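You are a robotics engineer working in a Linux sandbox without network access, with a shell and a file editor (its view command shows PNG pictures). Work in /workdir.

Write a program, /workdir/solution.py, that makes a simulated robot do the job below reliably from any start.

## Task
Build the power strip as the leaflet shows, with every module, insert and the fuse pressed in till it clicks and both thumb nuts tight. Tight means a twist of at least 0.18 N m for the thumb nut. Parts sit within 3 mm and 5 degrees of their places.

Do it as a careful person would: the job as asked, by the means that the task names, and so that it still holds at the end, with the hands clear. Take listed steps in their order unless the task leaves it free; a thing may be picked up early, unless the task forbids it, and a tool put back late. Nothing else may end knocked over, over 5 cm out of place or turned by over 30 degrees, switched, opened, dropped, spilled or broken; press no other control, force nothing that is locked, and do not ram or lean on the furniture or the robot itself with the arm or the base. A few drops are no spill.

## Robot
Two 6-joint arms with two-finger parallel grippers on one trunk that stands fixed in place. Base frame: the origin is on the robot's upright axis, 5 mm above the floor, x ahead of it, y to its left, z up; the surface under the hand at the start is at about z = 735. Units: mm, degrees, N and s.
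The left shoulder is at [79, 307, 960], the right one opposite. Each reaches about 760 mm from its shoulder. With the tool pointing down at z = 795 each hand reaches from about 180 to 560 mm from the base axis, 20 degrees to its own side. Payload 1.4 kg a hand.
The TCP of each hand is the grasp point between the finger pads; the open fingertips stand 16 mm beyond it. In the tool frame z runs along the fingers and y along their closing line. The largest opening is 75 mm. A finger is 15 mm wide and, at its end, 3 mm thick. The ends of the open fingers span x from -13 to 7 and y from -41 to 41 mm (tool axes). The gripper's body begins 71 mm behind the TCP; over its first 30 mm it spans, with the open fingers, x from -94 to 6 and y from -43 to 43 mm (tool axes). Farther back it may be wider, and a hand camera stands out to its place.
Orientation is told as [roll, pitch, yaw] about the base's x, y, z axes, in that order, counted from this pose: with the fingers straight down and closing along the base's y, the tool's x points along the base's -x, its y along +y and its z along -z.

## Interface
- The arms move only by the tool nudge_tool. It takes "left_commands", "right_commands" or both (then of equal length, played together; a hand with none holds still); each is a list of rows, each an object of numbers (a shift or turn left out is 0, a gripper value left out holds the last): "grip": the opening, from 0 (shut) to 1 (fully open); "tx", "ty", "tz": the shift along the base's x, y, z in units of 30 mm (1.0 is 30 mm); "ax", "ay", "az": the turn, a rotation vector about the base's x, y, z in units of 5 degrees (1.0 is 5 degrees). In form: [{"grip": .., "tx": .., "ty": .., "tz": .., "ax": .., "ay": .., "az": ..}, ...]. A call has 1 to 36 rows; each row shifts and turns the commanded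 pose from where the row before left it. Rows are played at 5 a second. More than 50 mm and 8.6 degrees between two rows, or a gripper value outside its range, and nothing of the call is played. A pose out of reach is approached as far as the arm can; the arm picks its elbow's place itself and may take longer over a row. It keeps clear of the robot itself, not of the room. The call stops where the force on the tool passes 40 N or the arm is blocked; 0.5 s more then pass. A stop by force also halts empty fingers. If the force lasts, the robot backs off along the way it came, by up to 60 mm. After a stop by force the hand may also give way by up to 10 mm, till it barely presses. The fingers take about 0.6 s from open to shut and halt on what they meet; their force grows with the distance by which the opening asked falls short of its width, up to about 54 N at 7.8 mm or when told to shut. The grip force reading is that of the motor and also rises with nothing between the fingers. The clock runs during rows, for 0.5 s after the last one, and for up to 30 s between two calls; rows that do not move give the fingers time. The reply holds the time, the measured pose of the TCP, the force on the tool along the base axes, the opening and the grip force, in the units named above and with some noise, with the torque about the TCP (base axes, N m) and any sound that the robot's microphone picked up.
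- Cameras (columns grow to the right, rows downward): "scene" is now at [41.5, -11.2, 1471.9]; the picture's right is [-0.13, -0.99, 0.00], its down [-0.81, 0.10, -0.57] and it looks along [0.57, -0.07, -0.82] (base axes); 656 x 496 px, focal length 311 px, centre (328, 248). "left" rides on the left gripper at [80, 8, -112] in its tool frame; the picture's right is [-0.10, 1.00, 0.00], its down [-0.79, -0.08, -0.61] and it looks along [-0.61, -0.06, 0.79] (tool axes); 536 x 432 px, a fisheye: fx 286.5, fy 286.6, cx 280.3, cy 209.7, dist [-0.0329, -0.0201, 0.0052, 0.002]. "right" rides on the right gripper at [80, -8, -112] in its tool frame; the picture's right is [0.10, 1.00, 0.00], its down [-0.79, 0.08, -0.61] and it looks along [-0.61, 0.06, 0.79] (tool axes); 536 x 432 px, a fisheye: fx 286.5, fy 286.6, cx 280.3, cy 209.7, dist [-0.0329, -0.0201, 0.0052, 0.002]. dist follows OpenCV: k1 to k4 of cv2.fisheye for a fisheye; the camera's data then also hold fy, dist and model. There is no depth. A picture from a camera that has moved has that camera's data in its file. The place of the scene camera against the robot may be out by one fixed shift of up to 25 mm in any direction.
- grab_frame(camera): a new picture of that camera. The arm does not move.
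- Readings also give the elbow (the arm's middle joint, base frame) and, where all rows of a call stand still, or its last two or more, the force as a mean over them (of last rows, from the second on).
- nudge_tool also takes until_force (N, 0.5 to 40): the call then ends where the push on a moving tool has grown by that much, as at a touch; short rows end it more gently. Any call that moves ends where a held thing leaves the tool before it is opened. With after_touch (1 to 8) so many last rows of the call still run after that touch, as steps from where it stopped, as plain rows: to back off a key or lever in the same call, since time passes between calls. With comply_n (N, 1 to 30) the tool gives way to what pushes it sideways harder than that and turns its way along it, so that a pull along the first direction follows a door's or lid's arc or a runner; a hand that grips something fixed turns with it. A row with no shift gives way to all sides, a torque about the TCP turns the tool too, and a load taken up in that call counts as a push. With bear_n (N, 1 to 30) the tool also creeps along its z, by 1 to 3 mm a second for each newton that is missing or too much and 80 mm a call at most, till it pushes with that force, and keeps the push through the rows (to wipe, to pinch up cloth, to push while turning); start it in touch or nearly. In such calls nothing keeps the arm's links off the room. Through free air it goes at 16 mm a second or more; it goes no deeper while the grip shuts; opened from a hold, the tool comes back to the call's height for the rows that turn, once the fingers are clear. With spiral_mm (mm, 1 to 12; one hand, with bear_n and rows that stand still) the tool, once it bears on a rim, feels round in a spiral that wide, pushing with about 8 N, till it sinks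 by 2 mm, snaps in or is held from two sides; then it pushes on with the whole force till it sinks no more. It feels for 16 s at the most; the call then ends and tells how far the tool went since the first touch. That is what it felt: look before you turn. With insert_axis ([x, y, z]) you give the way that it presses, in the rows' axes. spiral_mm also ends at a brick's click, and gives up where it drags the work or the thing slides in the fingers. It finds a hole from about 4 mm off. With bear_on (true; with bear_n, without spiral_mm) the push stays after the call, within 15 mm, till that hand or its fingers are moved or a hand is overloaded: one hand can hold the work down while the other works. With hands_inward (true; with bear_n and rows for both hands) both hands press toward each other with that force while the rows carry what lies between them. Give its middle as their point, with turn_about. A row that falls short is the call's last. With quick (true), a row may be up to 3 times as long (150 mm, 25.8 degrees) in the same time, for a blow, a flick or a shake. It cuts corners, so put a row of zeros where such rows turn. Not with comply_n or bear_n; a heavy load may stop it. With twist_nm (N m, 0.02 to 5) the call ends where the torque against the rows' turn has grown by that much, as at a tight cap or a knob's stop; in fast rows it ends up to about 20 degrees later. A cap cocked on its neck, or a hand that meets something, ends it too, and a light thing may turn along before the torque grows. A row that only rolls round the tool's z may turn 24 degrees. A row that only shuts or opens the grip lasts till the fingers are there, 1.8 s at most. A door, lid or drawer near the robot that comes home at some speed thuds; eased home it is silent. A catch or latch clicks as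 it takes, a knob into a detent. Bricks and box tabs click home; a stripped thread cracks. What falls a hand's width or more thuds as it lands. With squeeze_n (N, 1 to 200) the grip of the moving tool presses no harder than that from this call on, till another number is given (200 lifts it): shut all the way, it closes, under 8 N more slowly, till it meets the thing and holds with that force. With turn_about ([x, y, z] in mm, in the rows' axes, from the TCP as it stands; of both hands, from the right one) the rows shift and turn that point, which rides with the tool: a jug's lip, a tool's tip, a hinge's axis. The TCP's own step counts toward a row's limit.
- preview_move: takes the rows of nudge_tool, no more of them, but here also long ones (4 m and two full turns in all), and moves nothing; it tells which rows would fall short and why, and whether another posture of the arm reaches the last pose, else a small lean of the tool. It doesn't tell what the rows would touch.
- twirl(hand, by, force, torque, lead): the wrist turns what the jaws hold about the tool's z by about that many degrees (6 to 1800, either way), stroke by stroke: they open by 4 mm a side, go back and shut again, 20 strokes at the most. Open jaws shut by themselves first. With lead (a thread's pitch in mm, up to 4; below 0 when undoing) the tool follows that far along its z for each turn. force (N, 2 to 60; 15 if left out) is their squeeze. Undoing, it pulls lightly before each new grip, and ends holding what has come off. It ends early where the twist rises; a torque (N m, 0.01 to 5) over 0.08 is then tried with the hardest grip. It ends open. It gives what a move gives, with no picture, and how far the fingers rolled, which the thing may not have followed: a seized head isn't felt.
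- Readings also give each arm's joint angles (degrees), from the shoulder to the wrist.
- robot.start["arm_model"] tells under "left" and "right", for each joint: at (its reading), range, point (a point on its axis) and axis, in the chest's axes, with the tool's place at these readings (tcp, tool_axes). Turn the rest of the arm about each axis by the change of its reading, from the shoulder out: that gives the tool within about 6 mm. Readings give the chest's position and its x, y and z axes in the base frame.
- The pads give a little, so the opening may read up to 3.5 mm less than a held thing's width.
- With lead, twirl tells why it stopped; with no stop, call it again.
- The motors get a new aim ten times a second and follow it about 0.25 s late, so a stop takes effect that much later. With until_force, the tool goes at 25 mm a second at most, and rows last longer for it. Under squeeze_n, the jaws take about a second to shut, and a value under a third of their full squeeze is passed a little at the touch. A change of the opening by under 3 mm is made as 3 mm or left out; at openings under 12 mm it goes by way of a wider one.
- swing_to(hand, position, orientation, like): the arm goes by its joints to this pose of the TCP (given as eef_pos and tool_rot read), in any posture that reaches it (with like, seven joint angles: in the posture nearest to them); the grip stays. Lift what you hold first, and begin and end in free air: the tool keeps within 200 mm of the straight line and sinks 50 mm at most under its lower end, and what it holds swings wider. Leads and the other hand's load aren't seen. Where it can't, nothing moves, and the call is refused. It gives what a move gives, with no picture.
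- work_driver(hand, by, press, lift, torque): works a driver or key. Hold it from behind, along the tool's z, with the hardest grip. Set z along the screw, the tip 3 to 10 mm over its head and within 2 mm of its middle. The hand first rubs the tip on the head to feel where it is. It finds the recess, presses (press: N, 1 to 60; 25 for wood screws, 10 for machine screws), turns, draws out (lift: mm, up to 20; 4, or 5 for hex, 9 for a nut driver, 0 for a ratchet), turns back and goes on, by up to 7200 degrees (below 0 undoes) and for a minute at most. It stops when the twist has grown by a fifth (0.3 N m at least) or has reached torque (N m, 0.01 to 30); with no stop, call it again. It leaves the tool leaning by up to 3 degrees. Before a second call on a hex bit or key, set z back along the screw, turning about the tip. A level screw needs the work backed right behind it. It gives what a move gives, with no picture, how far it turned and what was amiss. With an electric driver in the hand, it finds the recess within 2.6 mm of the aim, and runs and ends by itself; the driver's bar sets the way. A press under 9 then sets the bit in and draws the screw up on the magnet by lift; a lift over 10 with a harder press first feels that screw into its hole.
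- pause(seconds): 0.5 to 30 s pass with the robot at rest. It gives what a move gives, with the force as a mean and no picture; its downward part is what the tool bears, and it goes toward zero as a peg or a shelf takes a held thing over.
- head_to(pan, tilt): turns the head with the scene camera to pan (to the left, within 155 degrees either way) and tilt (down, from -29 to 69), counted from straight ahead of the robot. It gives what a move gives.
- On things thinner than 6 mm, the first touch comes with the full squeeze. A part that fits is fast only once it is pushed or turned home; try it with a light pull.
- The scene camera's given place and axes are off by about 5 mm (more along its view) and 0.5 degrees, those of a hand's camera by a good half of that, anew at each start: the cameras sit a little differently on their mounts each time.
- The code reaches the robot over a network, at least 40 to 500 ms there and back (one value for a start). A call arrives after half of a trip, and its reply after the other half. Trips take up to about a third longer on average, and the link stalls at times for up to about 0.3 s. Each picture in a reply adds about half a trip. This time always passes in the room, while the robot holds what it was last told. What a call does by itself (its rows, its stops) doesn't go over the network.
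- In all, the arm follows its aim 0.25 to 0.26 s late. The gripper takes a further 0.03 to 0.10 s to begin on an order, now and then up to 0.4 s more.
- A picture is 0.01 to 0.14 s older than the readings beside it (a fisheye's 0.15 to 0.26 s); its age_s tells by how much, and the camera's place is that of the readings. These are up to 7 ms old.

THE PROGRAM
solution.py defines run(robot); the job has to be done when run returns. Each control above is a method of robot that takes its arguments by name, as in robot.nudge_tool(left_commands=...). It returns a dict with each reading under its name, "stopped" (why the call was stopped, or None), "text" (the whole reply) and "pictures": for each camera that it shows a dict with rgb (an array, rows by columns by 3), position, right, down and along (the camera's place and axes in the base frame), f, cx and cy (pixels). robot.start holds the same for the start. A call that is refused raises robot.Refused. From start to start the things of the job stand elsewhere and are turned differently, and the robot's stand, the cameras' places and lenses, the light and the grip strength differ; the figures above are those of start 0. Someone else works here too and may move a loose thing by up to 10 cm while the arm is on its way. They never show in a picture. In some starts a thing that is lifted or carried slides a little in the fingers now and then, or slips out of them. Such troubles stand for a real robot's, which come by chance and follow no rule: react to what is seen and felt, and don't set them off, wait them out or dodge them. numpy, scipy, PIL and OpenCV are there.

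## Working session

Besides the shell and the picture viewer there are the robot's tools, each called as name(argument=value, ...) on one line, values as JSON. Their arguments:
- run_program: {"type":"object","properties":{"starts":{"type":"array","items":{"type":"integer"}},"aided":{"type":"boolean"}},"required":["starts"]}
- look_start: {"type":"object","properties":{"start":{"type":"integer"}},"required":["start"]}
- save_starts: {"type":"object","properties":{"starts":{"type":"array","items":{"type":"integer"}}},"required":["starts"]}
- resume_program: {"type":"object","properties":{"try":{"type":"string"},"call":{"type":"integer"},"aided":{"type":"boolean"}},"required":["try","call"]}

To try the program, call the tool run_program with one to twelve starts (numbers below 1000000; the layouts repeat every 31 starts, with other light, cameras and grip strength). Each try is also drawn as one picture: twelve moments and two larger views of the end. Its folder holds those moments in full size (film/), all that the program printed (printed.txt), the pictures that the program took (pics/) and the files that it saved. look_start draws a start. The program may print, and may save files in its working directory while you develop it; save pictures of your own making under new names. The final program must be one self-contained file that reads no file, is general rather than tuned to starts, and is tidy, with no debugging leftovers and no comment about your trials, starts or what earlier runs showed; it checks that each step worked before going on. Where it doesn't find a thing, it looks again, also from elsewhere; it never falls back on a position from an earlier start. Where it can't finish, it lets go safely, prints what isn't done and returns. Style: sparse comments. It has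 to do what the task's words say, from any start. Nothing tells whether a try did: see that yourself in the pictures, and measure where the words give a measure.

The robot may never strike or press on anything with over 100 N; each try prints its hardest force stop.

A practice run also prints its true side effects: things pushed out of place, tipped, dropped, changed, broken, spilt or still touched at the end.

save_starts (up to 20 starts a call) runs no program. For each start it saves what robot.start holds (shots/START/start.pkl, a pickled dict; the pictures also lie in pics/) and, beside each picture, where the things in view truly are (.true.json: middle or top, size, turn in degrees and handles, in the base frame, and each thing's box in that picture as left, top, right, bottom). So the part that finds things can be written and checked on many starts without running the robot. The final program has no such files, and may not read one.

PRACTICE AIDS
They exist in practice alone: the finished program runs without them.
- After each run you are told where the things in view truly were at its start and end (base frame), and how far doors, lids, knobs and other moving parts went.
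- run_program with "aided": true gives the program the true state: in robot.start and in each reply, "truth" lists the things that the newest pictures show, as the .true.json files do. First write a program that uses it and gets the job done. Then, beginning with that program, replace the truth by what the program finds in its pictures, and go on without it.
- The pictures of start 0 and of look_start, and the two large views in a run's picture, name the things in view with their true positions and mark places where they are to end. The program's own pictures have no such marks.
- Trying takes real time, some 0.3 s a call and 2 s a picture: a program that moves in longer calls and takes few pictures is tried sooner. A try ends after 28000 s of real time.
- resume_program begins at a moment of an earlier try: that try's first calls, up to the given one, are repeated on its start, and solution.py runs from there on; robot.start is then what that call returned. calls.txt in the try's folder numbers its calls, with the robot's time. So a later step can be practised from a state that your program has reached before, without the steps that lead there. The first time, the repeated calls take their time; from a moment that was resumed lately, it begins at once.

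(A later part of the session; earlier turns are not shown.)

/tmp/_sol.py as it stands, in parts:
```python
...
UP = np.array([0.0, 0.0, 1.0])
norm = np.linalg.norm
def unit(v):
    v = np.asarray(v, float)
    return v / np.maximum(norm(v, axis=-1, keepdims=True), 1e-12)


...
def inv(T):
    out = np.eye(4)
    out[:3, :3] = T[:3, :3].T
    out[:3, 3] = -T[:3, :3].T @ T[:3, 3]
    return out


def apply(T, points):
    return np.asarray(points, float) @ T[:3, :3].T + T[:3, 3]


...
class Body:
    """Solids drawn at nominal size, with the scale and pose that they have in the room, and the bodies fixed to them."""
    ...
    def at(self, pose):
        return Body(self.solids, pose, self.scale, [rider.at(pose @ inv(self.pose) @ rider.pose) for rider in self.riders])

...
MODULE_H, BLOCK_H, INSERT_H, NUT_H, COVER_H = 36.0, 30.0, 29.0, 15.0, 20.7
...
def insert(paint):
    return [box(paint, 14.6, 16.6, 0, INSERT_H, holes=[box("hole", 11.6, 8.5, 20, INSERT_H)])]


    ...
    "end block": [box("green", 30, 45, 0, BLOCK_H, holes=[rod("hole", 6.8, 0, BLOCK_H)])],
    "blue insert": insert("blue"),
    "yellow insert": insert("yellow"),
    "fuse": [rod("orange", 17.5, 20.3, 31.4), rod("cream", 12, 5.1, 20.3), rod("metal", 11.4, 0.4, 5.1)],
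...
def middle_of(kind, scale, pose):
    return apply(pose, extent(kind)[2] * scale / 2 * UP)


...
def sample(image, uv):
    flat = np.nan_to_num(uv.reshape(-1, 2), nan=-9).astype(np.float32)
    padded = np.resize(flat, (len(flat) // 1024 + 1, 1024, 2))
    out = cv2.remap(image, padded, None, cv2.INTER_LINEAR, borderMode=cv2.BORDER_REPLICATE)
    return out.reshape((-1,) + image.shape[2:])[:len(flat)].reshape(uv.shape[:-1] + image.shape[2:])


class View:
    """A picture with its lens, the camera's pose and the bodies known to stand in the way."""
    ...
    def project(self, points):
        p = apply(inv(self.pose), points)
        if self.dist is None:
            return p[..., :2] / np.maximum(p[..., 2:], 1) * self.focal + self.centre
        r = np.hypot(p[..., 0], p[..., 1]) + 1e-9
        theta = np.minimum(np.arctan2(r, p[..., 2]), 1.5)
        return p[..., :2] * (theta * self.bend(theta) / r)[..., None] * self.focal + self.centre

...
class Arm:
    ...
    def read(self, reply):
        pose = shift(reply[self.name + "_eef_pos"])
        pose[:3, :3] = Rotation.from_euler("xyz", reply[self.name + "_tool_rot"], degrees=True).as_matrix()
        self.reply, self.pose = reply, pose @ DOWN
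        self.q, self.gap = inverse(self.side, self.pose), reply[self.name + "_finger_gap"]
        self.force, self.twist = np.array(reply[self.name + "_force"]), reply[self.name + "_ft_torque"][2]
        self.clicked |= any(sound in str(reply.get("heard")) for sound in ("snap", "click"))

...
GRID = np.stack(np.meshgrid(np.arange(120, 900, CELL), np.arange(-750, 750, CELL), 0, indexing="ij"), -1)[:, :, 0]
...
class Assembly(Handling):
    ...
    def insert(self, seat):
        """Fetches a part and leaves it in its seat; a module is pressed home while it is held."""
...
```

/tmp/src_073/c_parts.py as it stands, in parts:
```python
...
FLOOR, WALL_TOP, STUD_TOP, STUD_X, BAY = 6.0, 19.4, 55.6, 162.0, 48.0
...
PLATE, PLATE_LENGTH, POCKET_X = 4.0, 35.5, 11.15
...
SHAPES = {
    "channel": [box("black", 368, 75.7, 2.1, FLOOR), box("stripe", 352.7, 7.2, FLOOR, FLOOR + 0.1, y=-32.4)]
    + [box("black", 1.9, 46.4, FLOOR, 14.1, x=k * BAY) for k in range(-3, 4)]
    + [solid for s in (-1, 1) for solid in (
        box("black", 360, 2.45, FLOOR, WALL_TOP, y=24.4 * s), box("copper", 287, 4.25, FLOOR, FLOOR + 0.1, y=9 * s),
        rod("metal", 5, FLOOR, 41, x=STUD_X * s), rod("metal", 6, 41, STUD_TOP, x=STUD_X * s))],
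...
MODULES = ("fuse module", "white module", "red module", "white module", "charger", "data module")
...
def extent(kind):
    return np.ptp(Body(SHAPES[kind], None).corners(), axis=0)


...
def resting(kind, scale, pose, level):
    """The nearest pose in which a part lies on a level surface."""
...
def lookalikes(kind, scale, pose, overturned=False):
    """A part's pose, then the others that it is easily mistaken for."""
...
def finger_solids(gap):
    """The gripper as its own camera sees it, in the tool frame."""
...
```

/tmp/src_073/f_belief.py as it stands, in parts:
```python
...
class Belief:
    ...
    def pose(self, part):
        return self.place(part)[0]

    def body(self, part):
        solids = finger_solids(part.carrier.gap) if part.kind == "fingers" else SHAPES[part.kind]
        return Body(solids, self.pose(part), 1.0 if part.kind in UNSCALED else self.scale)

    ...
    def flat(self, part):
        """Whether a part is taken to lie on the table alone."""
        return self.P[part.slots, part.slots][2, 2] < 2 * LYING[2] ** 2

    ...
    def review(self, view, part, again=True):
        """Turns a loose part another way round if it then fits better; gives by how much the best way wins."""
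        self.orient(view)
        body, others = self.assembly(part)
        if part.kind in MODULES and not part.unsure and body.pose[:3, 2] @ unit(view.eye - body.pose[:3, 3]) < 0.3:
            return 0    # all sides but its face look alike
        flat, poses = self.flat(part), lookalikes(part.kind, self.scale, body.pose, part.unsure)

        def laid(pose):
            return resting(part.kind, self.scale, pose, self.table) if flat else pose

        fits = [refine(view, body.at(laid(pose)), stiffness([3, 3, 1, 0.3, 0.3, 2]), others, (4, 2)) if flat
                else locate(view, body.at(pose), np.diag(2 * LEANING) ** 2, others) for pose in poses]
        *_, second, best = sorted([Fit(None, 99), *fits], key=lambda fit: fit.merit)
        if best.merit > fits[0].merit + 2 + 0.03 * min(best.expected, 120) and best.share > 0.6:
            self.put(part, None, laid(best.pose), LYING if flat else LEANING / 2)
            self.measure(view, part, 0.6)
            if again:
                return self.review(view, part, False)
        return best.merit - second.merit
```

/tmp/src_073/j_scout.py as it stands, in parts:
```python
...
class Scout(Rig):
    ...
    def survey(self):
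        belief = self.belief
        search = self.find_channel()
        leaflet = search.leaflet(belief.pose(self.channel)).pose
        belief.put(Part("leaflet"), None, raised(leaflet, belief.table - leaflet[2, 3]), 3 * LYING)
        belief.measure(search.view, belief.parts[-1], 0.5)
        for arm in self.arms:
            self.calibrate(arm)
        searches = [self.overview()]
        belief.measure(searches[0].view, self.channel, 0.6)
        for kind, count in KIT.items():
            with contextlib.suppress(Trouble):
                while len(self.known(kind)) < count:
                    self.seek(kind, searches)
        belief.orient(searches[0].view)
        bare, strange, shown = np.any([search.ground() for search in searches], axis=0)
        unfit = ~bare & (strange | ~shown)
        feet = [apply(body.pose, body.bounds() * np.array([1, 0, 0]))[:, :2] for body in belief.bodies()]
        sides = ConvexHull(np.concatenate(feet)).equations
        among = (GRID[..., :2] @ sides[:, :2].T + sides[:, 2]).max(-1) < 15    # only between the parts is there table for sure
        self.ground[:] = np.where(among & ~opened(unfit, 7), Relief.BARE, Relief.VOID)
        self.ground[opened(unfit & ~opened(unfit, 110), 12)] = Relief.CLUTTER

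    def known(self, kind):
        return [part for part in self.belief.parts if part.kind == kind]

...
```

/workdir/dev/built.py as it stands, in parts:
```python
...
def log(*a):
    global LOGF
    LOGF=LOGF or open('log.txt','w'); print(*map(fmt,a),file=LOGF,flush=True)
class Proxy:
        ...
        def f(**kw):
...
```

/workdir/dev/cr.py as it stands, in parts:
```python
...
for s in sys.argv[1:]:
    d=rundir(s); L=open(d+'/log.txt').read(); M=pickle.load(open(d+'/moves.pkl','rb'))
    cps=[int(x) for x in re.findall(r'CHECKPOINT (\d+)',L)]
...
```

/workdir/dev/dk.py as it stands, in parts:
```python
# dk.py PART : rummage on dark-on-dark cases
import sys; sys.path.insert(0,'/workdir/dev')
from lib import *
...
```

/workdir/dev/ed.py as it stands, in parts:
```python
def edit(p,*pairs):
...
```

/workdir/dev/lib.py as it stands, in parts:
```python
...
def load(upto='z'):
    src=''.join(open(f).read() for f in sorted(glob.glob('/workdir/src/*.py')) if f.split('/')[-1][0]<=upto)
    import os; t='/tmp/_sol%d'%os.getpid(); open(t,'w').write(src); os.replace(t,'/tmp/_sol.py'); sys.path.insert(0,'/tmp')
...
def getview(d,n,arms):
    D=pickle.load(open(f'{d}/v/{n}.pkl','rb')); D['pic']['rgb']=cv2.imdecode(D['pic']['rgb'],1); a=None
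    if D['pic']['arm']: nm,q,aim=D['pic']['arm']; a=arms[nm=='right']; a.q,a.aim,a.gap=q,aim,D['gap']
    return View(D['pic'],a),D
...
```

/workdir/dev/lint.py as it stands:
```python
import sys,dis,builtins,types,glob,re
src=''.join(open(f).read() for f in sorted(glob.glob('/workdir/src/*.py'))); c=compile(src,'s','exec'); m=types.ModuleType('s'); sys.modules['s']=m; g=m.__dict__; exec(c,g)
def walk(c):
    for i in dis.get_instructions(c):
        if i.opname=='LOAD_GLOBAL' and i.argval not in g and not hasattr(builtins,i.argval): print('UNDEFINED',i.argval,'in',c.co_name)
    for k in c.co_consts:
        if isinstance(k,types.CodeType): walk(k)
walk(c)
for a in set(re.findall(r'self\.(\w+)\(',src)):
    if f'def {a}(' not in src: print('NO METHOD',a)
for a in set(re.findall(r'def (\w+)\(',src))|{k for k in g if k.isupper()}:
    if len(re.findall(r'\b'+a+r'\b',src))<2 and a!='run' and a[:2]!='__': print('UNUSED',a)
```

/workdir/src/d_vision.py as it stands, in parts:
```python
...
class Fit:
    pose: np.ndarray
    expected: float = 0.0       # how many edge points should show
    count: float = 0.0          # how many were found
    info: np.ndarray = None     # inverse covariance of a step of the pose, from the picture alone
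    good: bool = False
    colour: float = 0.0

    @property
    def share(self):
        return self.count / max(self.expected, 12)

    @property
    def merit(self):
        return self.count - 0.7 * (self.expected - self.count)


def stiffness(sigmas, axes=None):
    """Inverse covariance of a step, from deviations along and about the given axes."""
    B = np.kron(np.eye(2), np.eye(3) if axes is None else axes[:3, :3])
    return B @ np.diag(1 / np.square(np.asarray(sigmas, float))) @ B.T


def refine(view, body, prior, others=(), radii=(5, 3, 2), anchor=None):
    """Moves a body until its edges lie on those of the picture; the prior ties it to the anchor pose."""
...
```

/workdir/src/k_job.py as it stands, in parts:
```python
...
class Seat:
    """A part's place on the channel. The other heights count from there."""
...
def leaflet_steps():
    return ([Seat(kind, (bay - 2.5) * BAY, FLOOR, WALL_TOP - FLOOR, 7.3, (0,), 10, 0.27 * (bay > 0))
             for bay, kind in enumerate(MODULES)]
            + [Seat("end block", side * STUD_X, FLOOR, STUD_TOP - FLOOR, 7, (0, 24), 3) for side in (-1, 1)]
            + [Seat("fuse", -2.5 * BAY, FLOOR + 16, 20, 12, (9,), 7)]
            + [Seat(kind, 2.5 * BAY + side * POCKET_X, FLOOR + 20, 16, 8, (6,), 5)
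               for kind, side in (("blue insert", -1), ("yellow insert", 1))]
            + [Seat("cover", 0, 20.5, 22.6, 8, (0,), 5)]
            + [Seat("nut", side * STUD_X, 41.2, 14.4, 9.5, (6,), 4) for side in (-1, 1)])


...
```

View /tmp/a.png

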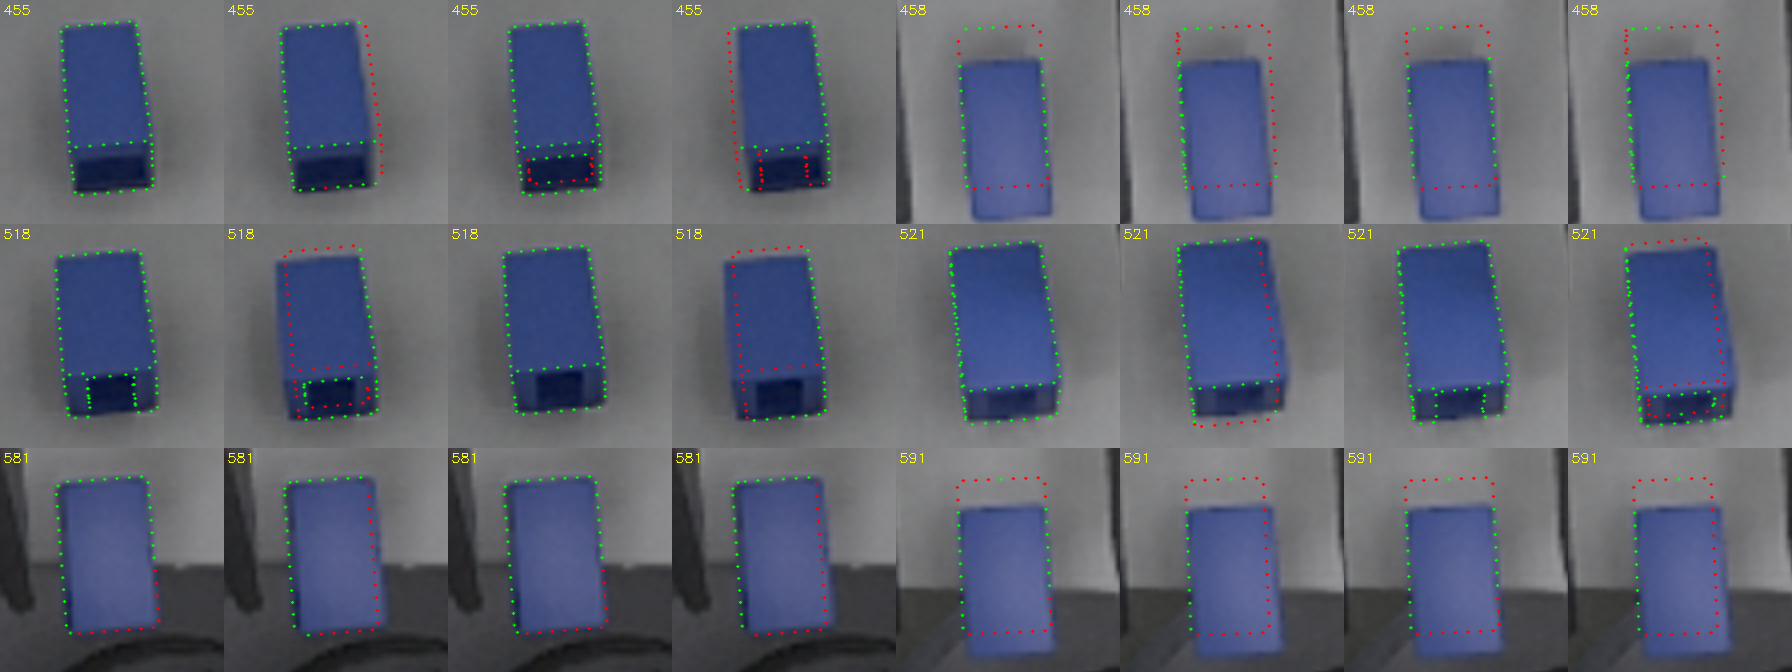

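```bash
cd /workdir && export OMP_NUM_THREADS=1 && cat > /tmp/t20.py <<'EOF'
import sys,re; sys.path.insert(0,'/workdir/dev')
from lib import *
def ratio(v,P,S):
    c=P[:3,2]@unit(v.eye-apply(P,INSERT_H/2*S*UP)); z=INSERT_H*(c>0)
    g=sample(v.tones[...,0].copy(),v.project(apply(P,np.array([(0,0,z),(0,-6.3,z),(0,6.3,z)])*S)))
    return c,g[0]/g[1:].min(),g[0]/g[1:].mean()
R=[]
for d in sorted(glob.glob('/workdir/runs/06[014]_start*')+glob.glob('/workdir/runs/07[12]_start*')):
    r=d.split('/')[-1].replace('start',''); L=open(d+'/log.txt').read()
    for kind in ('blue insert','yellow insert'):
        rows=[]
        for n in sorted({int(m[1]) for m in re.finditer(r'see (\d+) %s (0.[89]|1.0)'%kind,L)}):
            D=pickle.load(open(f'{d}/v/{n}.pkl','rb')); k,P,S,pose,tool,others=[x for x in D['ms'] if x[0]==kind][-1]
            if abs(P[2,2])>.3 or P[2,3]-others[0][1][2,3]>12: continue
            D['pic']['rgb']=cv2.imdecode(D['pic']['rgb'],1); v=View(D['pic']); v.pose=pose; rows.append((n,v,P,S))
        for n,v,P,S in rows:
            last=[Q for _,_,Q,_ in rows if norm(middle_of(kind,S,Q)-middle_of(kind,S,P))<5][-1]
            if last[:3,2]@P[:3,2]>0: R.append((r,n,kind,*ratio(v,P,S)))
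for kind in ('blue insert','yellow insert'):
    for lo,hi in ((.45,1),(.3,.45),(-.45,-.3),(-1,-.45)):
        A=np.array([x[4:] for x in R if x[2]==kind and lo<x[3]<=hi])
        if len(A): print(kind,lo,hi,len(A),'min',np.percentile(A[:,0],[0,5,50,95,100]),'mean',np.percentile(A[:,1],[0,5,50,95,100]))
for c,v,P,l,S in pickle.load(open('/tmp/ins.pkl','rb')): print(c,np.round(ratio(v,P,S),2))
EOF
timeout 400 python3 /tmp/t20.py
```

```text
blue insert 0.45 1 131 min [0.07 0.19 0.42 0.6  0.88] mean [0.06 0.18 0.4  0.59 0.85]
blue insert 0.3 0.45 8 min [0.3  0.3  0.49 0.86 0.91] mean [0.24 0.25 0.44 0.71 0.72]
blue insert -0.45 -0.3 12 min [0.97 0.97 1.01 1.13 1.2 ] mean [0.91 0.91 0.97 1.03 1.04]
blue insert -1 -0.45 32 min [0.96 0.98 1.04 1.17 1.2 ] mean [0.85 0.91 1.   1.09 1.13]
yellow insert 0.45 1 110 min [0.13 0.2  0.44 0.69 0.77] mean [0.13 0.19 0.42 0.65 0.73]
yellow insert 0.3 0.45 8 min [0.5  0.53 0.75 1.01 1.01] mean [0.49 0.49 0.73 0.95 0.96]
yellow insert -0.45 -0.3 25 min [0.95 0.96 1.02 1.18 1.21] mean [0.9  0.93 0.99 1.06 1.08]
yellow insert -1 -0.45 55 min [0.38 0.95 1.03 1.11 1.14] mean [0.36 0.93 1.   1.06 1.08]
455 [-0.6   0.62  0.5 ]
458 [0. 1. 1.]
518 [0.61 0.44 0.43]
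521 [-0.46  0.7   0.67]
581 [-0.02  1.08  1.04]
591 [0.05 1.27 1.06]
```

```bash
cd /workdir/dev && grep -n "^MODULES\|^ROUND\|^UNSCALED" ../src/*.py && cat > /tmp/e76.py <<'EOF'
from ed import edit
edit('src/c_parts.py','''\nROUND = ''','''\nINSERTS = ("blue insert", "yellow insert")\nROUND = ''')
edit('src/d_vision.py',
'''    colour: float = 0.0
''','''    colour: float = 0.0
    bonus: float = 0.0          # what else speaks for it, in edge points
''',
'''        return self.count - 0.7 * (self.expected - self.count)
''','''        return self.count - 0.7 * (self.expected - self.count) + self.bonus
''',
'''def stiffness(''','''def gloom(view, pose, scale):
    """How clearly a view shows an insert's dark socket where this pose has it; below 0 for a plain face."""
    spots = apply(pose, np.array([(0, y, INSERT_H) for y in (0, -6.3, 6.3)]) * scale)
    socket, *rim = sample(view.tones, view.project(spots))[:, 0]
    return np.clip(0.87 - socket / (min(rim) + 0.1), -0.1, 0.3) * (pose[:3, 2] @ unit(view.eye - spots[0]) > 0.35)


def stiffness(''')
edit('src/f_belief.py',
('''        if part.kind in MODULES and not part.unsure and body''','''        flat, poses = self.flat(part)'''),
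'''        facing = body.pose[:3, 2] @ unit(view.eye - body.pose[:3, 3])
        if not part.unsure and facing < 0.3 and (part.kind in MODULES or part.kind in INSERTS and facing > -0.3):
            return 0    # the sides that show look alike
''',
'''        *_, second, best = sorted(''','''        for fit in fits if part.kind in INSERTS else ():
            fit.bonus = 50 * gloom(view, fit.pose, self.scale)
        *_, second, best = sorted(''')
edit('src/j_scout.py',
'''        feet = [apply(''','''        for cover in self.known("cover"):   # what shows in and round it is its shadow
            unfit &= (np.abs(apply(inv(belief.pose(cover)), GRID)) > extent("cover") * belief.scale / 2 + 22)[..., :2].any(-1)
        feet = [apply(''')
edit('src/k_job.py',
'''            + [Seat(kind, 2.5 * BAY + side * POCKET_X, FLOOR + 20, 16, 8, (6,), 5)
               for kind, side in (("blue insert", -1), ("yellow insert", 1))]
''','''            + [Seat(kind, 2.5 * BAY + side * POCKET_X, FLOOR + 20, 16, 8, (6,), 5) for kind, side in zip(INSERTS, (-1, 1))]
''')
EOF
PYTHONPATH=/workdir/dev python3 /tmp/e76.py; export OMP_NUM_THREADS=1
sed -i 's/^    B.put(c,None,raised(j.home(s),15)/    j.ground[~(np.abs(apply(inv(B.pose(c)), GRID)) > extent("cover") * B.scale \/ 2 + 22)[..., :2].any(-1)]=Relief.BARE\n&/' /tmp/t16.py
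cat > /tmp/t21.py <<'EOF'
import sys,re; sys.path.insert(0,'/workdir/dev')
from lib import *
def rev(v,k,P,S,lvl,bs=()):
    b=Body(SHAPES[k],None,S); F=[refine(v,b.at(resting(k,S,Q,lvl)),stiffness([3,3,1,.3,.3,2]),bs,(4,2)) for Q in lookalikes(k,S,P)]
    old=np.array([f.merit for f in F]); return old,old+[50*gloom(v,f.pose,S) for f in F]
for c,v,P,l,S in pickle.load(open('/tmp/ins.pkl','rb'))[:4]: print(c,*rev(v,'blue insert',P,S,l))
R=[]
for d in sorted(glob.glob('/workdir/runs/06[4]_start*')+glob.glob('/workdir/runs/07[12]_start*')):
    r=d.split('/')[-1].replace('start',''); L=open(d+'/log.txt').read()
    for kind in INSERTS:
        rows=[]
        for n in sorted({int(m[1]) for m in re.finditer(r'see (\d+) %s (0.[789]|1.0)'%kind,L)}):
            D=pickle.load(open(f'{d}/v/{n}.pkl','rb')); k,P,S,pose,tool,others=[x for x in D['ms'] if x[0]==kind][-1]
            if abs(P[2,2])>.3 or P[2,3]-others[0][1][2,3]>12: continue
            D['pic']['rgb']=cv2.imdecode(D['pic']['rgb'],1); v=View(D['pic']); v.pose=pose; v.screens=[Body(finger_solids(D['gap']),tool)]; rows.append((n,v,P,S,others[0][1][2,3]))
        for n,v,P,S,lvl in rows:
            last=[x[2] for x in rows if norm(middle_of(kind,S,x[2])-middle_of(kind,S,P))<5][-1]
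            P=max(lookalikes(kind,S,P),key=lambda Q:Q[:3,2]@last[:3,2]+abs(Q[:3,0]@last[:3,0]))
            o,w=rev(v,kind,P,S,lvl); R.append((r,n,kind,o[0]-o[1:].max(),w[0]-w[1:].max()))
A=np.array([x[3:] for x in R]); print(len(A),'wrong',(A<-3).sum(0),'sure',(A>4).sum(0)); print([x for x in R if x[4]<-3])
EOF
(timeout 250 python3 /tmp/t16.py > /tmp/o16.txt &) ; sleep 3; timeout 300 python3 /tmp/t21.py; sleep 45; awk '{print $2,$5,$9}' /tmp/o16.txt | tr '\n' ';'
```

```text
../src/c_parts.py:51:UNSCALED, ROUND = ("fingers", "leaflet"), ("fuse", "nut")
../src/c_parts.py:52:MODULES = ("fuse module", "white module", "red module", "white module", "charger", "data module")
26 26 13.8;8 24 14.3;7 56 13.1;5 28 13.5;4 24 14.7;3 24 15.3;1 70 13.2;0 44 13.4;30 50 13.2;29 40 13.8;28 26 13.3;27 42 13.8;25 52 13.2;Traceback (most recent call last):
  File "/tmp/e76.py", line 2, in <module>
    edit('src/c_parts.py','''\nROUND = ''','''\nINSERTS = ("blue insert", "yellow insert")\nROUND = ''')
    ~~~~^^^^^^^^^^^^^^^^^^^^^^^^^^^^^^^^^^^^^^^^^^^^^^^^^^^^^^^^^^^^^^^^^^^^^^^^^^^^^^^^^^^^^^^^^^^^^^^^
  File "/workdir/dev/ed.py", line 7, in edit
    assert s.count(a)==1,(p,a,s.count(a)); s=s.replace(a,b)
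           ^^^^^^^^^^^^^
AssertionError: ('/workdir/src/c_parts.py', '\nROUND = ', 0)
Traceback (most recent call last):
  File "/tmp/t21.py", line 6, in <module>
    for c,v,P,l,S in pickle.load(open('/tmp/ins.pkl','rb'))[:4]: print(c,*rev(v,'blue insert',P,S,l))
                                                                          ~~~^^^^^^^^^^^^^^^^^^^^^^^
  File "/tmp/t21.py", line 5, in rev
    old=np.array([f.merit for f in F]); return old,old+[50*gloom(v,f.pose,S) for f in F]
                                                           ^^^^^
NameError: name 'gloom' is not defined. Did you mean: 'glob'?
```

```bash
cd /workdir && cat /tmp/e76.py && wc -l src/*.py solution.py
```

```text
from ed import edit
edit('src/c_parts.py','''\nROUND = ''','''\nINSERTS = ("blue insert", "yellow insert")\nROUND = ''')
edit('src/d_vision.py',
'''    colour: float = 0.0
''','''    colour: float = 0.0
    bonus: float = 0.0          # what else speaks for it, in edge points
''',
'''        return self.count - 0.7 * (self.expected - self.count)
''','''        return self.count - 0.7 * (self.expected - self.count) + self.bonus
''',
'''def stiffness(''','''def gloom(view, pose, scale):
    """How clearly a view shows an insert's dark socket where this pose has it; below 0 for a plain face."""
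    spots = apply(pose, np.array([(0, y, INSERT_H) for y in (0, -6.3, 6.3)]) * scale)
    socket, *rim = sample(view.tones, view.project(spots))[:, 0]
    return np.clip(0.87 - socket / (min(rim) + 0.1), -0.1, 0.3) * (pose[:3, 2] @ unit(view.eye - spots[0]) > 0.35)


def stiffness(''')
edit('src/f_belief.py',
('''        if part.kind in MODULES and not part.unsure and body''','''        flat, poses = self.flat(part)'''),
'''        facing = body.pose[:3, 2] @ unit(view.eye - body.pose[:3, 3])
        if not part.unsure and facing < 0.3 and (part.kind in MODULES or part.kind in INSERTS and facing > -0.3):
            return 0    # the sides that show look alike
''',
'''        *_, second, best = sorted(''','''        for fit in fits if part.kind in INSERTS else ():
            fit.bonus = 50 * gloom(view, fit.pose, self.scale)
        *_, second, best = sorted(''')
edit('src/j_scout.py',
'''        feet = [apply(''','''        for cover in self.known("cover"):   # what shows in and round it is its shadow
            unfit &= (np.abs(apply(inv(belief.pose(cover)), GRID)) > extent("cover") * belief.scale / 2 + 22)[..., :2].any(-1)
        feet = [apply(''')
edit('src/k_job.py',
'''            + [Seat(kind, 2.5 * BAY + side * POCKET_X, FLOOR + 20, 16, 8, (6,), 5)
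               for kind, side in (("blue insert", -1), ("yellow insert", 1))]
''','''            + [Seat(kind, 2.5 * BAY + side * POCKET_X, FLOOR + 20, 16, 8, (6,), 5) for kind, side in zip(INSERTS, (-1, 1))]
''')
    86 src/a_geom.py
   145 src/b_shapes.py
   122 src/c_parts.py
   247 src/d_vision.py
   145 src/e_arm.py
   262 src/f_belief.py
   187 src/g_find.py
   234 src/h_plan.py
   162 src/i_rig.py
   212 src/j_scout.py
   540 src/k_job.py
  2327 solution.py
  4669 total
```

```bash
cd /workdir && diff -r /tmp/src_073 src; cat dev/build.sh; cat dev/ed.py
```

```text
diff -r /tmp/src_073/d_vision.py src/d_vision.py
102,103c102,104
<         if body.solids is SHAPES["cover"]:      # its long rails don't tell where it ends
<             self.weight *= np.where(np.abs(self.tangents[:, 0]) < 0.99, 2.5, 0.8)
---
>         self.ends = np.abs(self.tangents[:, 0]) < 0.99 if body.solids is SHAPES["cover"] else None
>         if self.ends is not None:
>             self.weight *= np.where(self.ends, 2.5, 0.8)
108a110,116
>     def tally(self, found):
>         """The weight of the points found. The cover's rails fit anywhere along it, so they count only as far as its ends do."""
>         if self.ends is None:
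>             return self.weight @ found
>         share = self.weight @ (found * self.ends) / max(self.weight @ self.ends, 12)
>         return min(self.weight @ found, (share + 0.15) * self.weight.sum())
> 
186c194
<         fit = Fit(pose, outline.weight.sum(), outline.weight @ (clear * (np.abs(miss) < outline.slack)), info)
---
>         fit = Fit(pose, outline.weight.sum(), outline.tally(clear * (np.abs(miss) < outline.slack)), info)
diff -r /tmp/src_073/h_plan.py src/h_plan.py
219a220,222
>         length, width, height = extent(kind) * self.belief.scale
>         spine = np.array([(x, 0, height / 2, 1) for x in np.linspace(-1, 1, 9) * (length - width) / 2])
>         yaws = turn(2, bearing(self.belief.pose(self.belief.parts[0])[:3, 0]) * (kind == "cover")) @ YAWS
221c224,225
<         merit = 3 * np.minimum(self.relief.room[self.relief.cell(places)], 60) - 0.1 * norm(places - [380, 0], axis=1)
---
>         room = self.relief.room[self.relief.cell(places[:, None, None] + (spine @ yaws.transpose(0, 2, 1))[..., :2])]
>         merit = (6 if kind == "cover" else 3) * np.minimum(room.min(2).max(1), 60) - 0.1 * norm(places - [380, 0], axis=1)
226,228c230
<         stages = np.concatenate([shift(*spot, self.belief.table) @ YAWS @ rest for rest in ways for spot in spots])
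<         length, width, height = extent(kind) * self.belief.scale
<         spine = np.array([(x, 0, height / 2, 1) for x in np.linspace(-1, 1, 9) * (length - width) / 2])
---
>         stages = np.concatenate([shift(*spot, self.belief.table) @ yaws @ rest for rest in ways for spot in spots])
diff -r /tmp/src_073/k_job.py src/k_job.py
19c19,21
<         if not self.look(arm, *parts)[0].good:
---
>         """Looks at the channel and these parts; gives whether all of them are seen where they should be."""
>         fits = self.look(arm, *parts)
>         if not fits[0].good:
20a23
>         return all(fit.good for fit in fits)
280c283
<     def persist(self, step, seat, attempts=12):
---
>     def persist(self, step, seat, attempts=16):
363c366
<         self.face_channel(arm, *(host.part for host in self.hosts(seat)), *parts)
---
>         return self.face_channel(arm, *(host.part for host in self.hosts(seat)), *parts)
372c375
<         self.aim_at(seat, arm, part)
---
>         seen = self.aim_at(seat, arm, part)
377c380,382
<             self.aim_at(seat, arm, part)
---
>             seen |= self.aim_at(seat, arm, part)
>             if seat.kind == "cover" and not seen:   # it tips in the fingers, so its going in can't be told by feel alone
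>                 raise Trouble("the cover isn't held as planned")
#!/bin/bash
# build.sh            : src/*.py -> solution.py
# build.sh dev files  : src/*.py + files -> dev/built.py, solution.py imports it (so that states can be pickled)
cd /workdir
if [ $# -eq 0 ]; then cat src/*.py > solution.py; python3 -c "import solution" && wc -l solution.py; rm -rf __pycache__
else cat src/*.py $@ > dev/built.py; printf 'import sys\nsys.path.insert(0, "/workdir/dev")\nfrom built import run\n' > solution.py; (cd dev; python3 -c "import built"); fi
python3 /workdir/dev/lint.py
def edit(p,*pairs):
    p='/workdir/'+p; s=open(p).read()
    for a,b in zip(pairs[::2],pairs[1::2]):
        if isinstance(a,tuple):
            i=s.index(a[0]); j=s.index(a[1],i) if a[1] else len(s); s=s[:i]+b+s[j:]
        else:
            assert s.count(a)==1,(p,a,s.count(a)); s=s.replace(a,b)
    open(p,'w').write(s)
```

```bash
cd /workdir && export OMP_NUM_THREADS=1 && python3 - <<'E'
s=open('/tmp/e76.py').read()
s=s.replace("""edit('src/c_parts.py','''\\nROUND = ''','''\\nINSERTS = ("blue insert", "yellow insert")\\nROUND = ''')""","""edit('src/c_parts.py','''\\nMODULES = ''','''\\nINSERTS = ("blue insert", "yellow insert")\\nMODULES = ''')""")
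open('/tmp/e76.py','w').write(s)
E
head -3 /tmp/e76.py; cp -r src /tmp/src_pre76; PYTHONPATH=/workdir/dev python3 /tmp/e76.py && diff -r /tmp/src_pre76 src; grep -n "insert" src/*.py | head -40; cat /tmp/t21.py; tail -35 /tmp/o16.txt
```

```text
from ed import edit
edit('src/c_parts.py','''\nMODULES = ''','''\nINSERTS = ("blue insert", "yellow insert")\nMODULES = ''')
edit('src/d_vision.py',
diff -r /tmp/src_pre76/c_parts.py src/c_parts.py
51a52
> INSERTS = ("blue insert", "yellow insert")
diff -r /tmp/src_pre76/d_vision.py src/d_vision.py
156a157
>     bonus: float = 0.0          # what else speaks for it, in edge points
164c165,172
<         return self.count - 0.7 * (self.expected - self.count)
---
>         return self.count - 0.7 * (self.expected - self.count) + self.bonus
> 
> 
> def gloom(view, pose, scale):
>     """How clearly a view shows an insert's dark socket where this pose has it; below 0 for a plain face."""
>     spots = apply(pose, np.array([(0, y, INSERT_H) for y in (0, -6.3, 6.3)]) * scale)
>     socket, *rim = sample(view.tones, view.project(spots))[:, 0]
>     return np.clip(0.87 - socket / (min(rim) + 0.1), -0.1, 0.3) * (pose[:3, 2] @ unit(view.eye - spots[0]) > 0.35)
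diff -r /tmp/src_pre76/f_belief.py src/f_belief.py
245,246c245,247
<         if part.kind in MODULES and not part.unsure and body.pose[:3, 2] @ unit(view.eye - body.pose[:3, 3]) < 0.3:
<             return 0    # all sides but its face look alike
---
>         facing = body.pose[:3, 2] @ unit(view.eye - body.pose[:3, 3])
>         if not part.unsure and facing < 0.3 and (part.kind in MODULES or part.kind in INSERTS and facing > -0.3):
>             return 0    # the sides that show look alike
253a255,256
>         for fit in fits if part.kind in INSERTS else ():
>             fit.bonus = 50 * gloom(view, fit.pose, self.scale)
diff -r /tmp/src_pre76/j_scout.py src/j_scout.py
27a28,29
>         for cover in self.known("cover"):   # what shows in and round it is its shadow
>             unfit &= (np.abs(apply(inv(belief.pose(cover)), GRID)) > extent("cover") * belief.scale / 2 + 22)[..., :2].any(-1)
diff -r /tmp/src_pre76/k_job.py src/k_job.py
254,255c254
<             + [Seat(kind, 2.5 * BAY + side * POCKET_X, FLOOR + 20, 16, 8, (6,), 5)
<                for kind, side in (("blue insert", -1), ("yellow insert", 1))]
---
>             + [Seat(kind, 2.5 * BAY + side * POCKET_X, FLOOR + 20, 16, 8, (6,), 5) for kind, side in zip(INSERTS, (-1, 1))]
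src/c_parts.py:18:def insert(paint):
src/c_parts.py:44:    "blue insert": insert("blue"),
src/c_parts.py:45:    "yellow insert": insert("yellow"),
src/c_parts.py:52:INSERTS = ("blue insert", "yellow insert")
src/d_vision.py:169:    """How clearly a view shows an insert's dark socket where this pose has it; below 0 for a plain face."""
src/g_find.py:10:    "blue insert": ((190, 250), (0.38, 2), (0.3, 9)), "yellow insert": ((30, 70), (0.55, 2), (0.45, 9)),
src/h_plan.py:8:GRIP_HEIGHT = {"end block": 22, "blue insert": 21, "yellow insert": 21, "fuse": 26.5, "nut": 9.5, "cover": 10}
src/j_scout.py:4:       "end block": 2, "fuse": 1, "blue insert": 1, "yellow insert": 1, "nut": 2}
src/k_job.py:304:            self.insert(seat)
src/k_job.py:319:        """The seats of the module that a fuse or an insert goes into: one or none."""
src/k_job.py:367:    def insert(self, seat):
src/k_job.py:469:            clear = (np.abs(arc[:, 0, 1]) < 0.85 - 0.1 * (seat.snags % 3)) | (seat.x < 0)   # open fingers keep off the inserts
import sys,re; sys.path.insert(0,'/workdir/dev')
from lib import *
def rev(v,k,P,S,lvl,bs=()):
    b=Body(SHAPES[k],None,S); F=[refine(v,b.at(resting(k,S,Q,lvl)),stiffness([3,3,1,.3,.3,2]),bs,(4,2)) for Q in lookalikes(k,S,P)]
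    old=np.array([f.merit for f in F]); return old,old+[50*gloom(v,f.pose,S) for f in F]
for c,v,P,l,S in pickle.load(open('/tmp/ins.pkl','rb'))[:4]: print(c,*rev(v,'blue insert',P,S,l))
R=[]
for d in sorted(glob.glob('/workdir/runs/06[4]_start*')+glob.glob('/workdir/runs/07[12]_start*')):
    r=d.split('/')[-1].replace('start',''); L=open(d+'/log.txt').read()
    for kind in INSERTS:
        rows=[]
        for n in sorted({int(m[1]) for m in re.finditer(r'see (\d+) %s (0.[789]|1.0)'%kind,L)}):
            D=pickle.load(open(f'{d}/v/{n}.pkl','rb')); k,P,S,pose,tool,others=[x for x in D['ms'] if x[0]==kind][-1]
            if abs(P[2,2])>.3 or P[2,3]-others[0][1][2,3]>12: continue
            D['pic']['rgb']=cv2.imdecode(D['pic']['rgb'],1); v=View(D['pic']); v.pose=pose; v.screens=[Body(finger_solids(D['gap']),tool)]; rows.append((n,v,P,S,others[0][1][2,3]))
        for n,v,P,S,lvl in rows:
            last=[x[2] for x in rows if norm(middle_of(kind,S,x[2])-middle_of(kind,S,P))<5][-1]
            P=max(lookalikes(kind,S,P),key=lambda Q:Q[:3,2]@last[:3,2]+abs(Q[:3,0]@last[:3,0]))
            o,w=rev(v,kind,P,S,lvl); R.append((r,n,kind,o[0]-o[1:].max(),w[0]-w[1:].max()))
A=np.array([x[3:] for x in R]); print(len(A),'wrong',(A<-3).sum(0),'sure',(A>4).sum(0)); print([x for x in R if x[4]<-3])
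072_274 26 stages ok 26 min 0.2 move 13.8 False [300. 240.] 3s
072_256 8 stages ok 24 min 0.8 move 14.3 False [ 360. -270.] 3s
072_255 7 stages ok 56 min 0.0 move 13.1 False [380.   0.] 4s
072_253 5 stages ok 28 min 0.3 move 13.5 False [390.  50.] 4s
072_252 4 stages ok 24 min 0.6 move 14.7 False [460. 100.] 2s
072_251 3 stages ok 24 min 0.2 move 15.3 False [440.  40.] 3s
072_249 1 stages ok 70 min 0.0 move 13.2 False [440. -50.] 4s
072_248 0 stages ok 44 min 0.0 move 13.4 False [410. -20.] 4s
072_247 30 stages ok 50 min 0.0 move 13.2 False [390.  60.] 4s
072_246 29 stages ok 40 min 0.0 move 13.8 False [370. 120.] 4s
071_245 28 stages ok 26 min 0.0 move 13.3 False [370.   0.] 4s
071_244 27 stages ok 42 min 0.0 move 13.8 False [340. 260.] 3s
071_242 25 stages ok 52 min 0.0 move 13.2 False [320. 100.] 4s
071_241 24 stages ok 40 min 0.1 move 17.2 False [460. -20.] 4s
071_240 23 stages ok 50 min 0.0 move 13.5 False [460. -40.] 4s
071_239 22 stages ok 32 min 0.0 move 13.5 False [370. 100.] 4s
071_238 21 stages ok 42 min 0.0 move 13.3 False [380.  80.] 4s
071_237 20 stages ok 26 min 0.3 move 14.1 False [ 560. -250.] 2s
071_236 19 stages ok 42 min 0.0 move 13.3 False [390.  60.] 4s
071_235 18 stages ok 52 min 0.0 move 13.4 False [340. 110.] 4s
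071_234 17 stages ok 48 min 0.3 move 13.7 False [510.  10.] 2s
064_195 9 stages ok 60 min 0.0 move 13.1 False [420. 300.] 4s
061_188 2 stages ok 24 min 0.4 move 13.7 False [ 330. -130.] 4s
060_171 16 stages ok 24 min 0.2 move 13.5 False [410.   0.] 3s
060_170 15 stages ok 24 min 0.3 move 13.7 False [380. -10.] 3s
060_169 14 stages ok 58 min 0.0 move 13.3 False [350. -30.] 4s
060_168 13 stages ok 52 min 0.2 move 13.9 False [390.   0.] 3s
060_167 12 stages ok 24 min 0.7 move 13.9 False [ 270. -150.] 4s
060_166 11 stages ok 26 min 0.1 move 14.0 False [420. 120.] 3s
```

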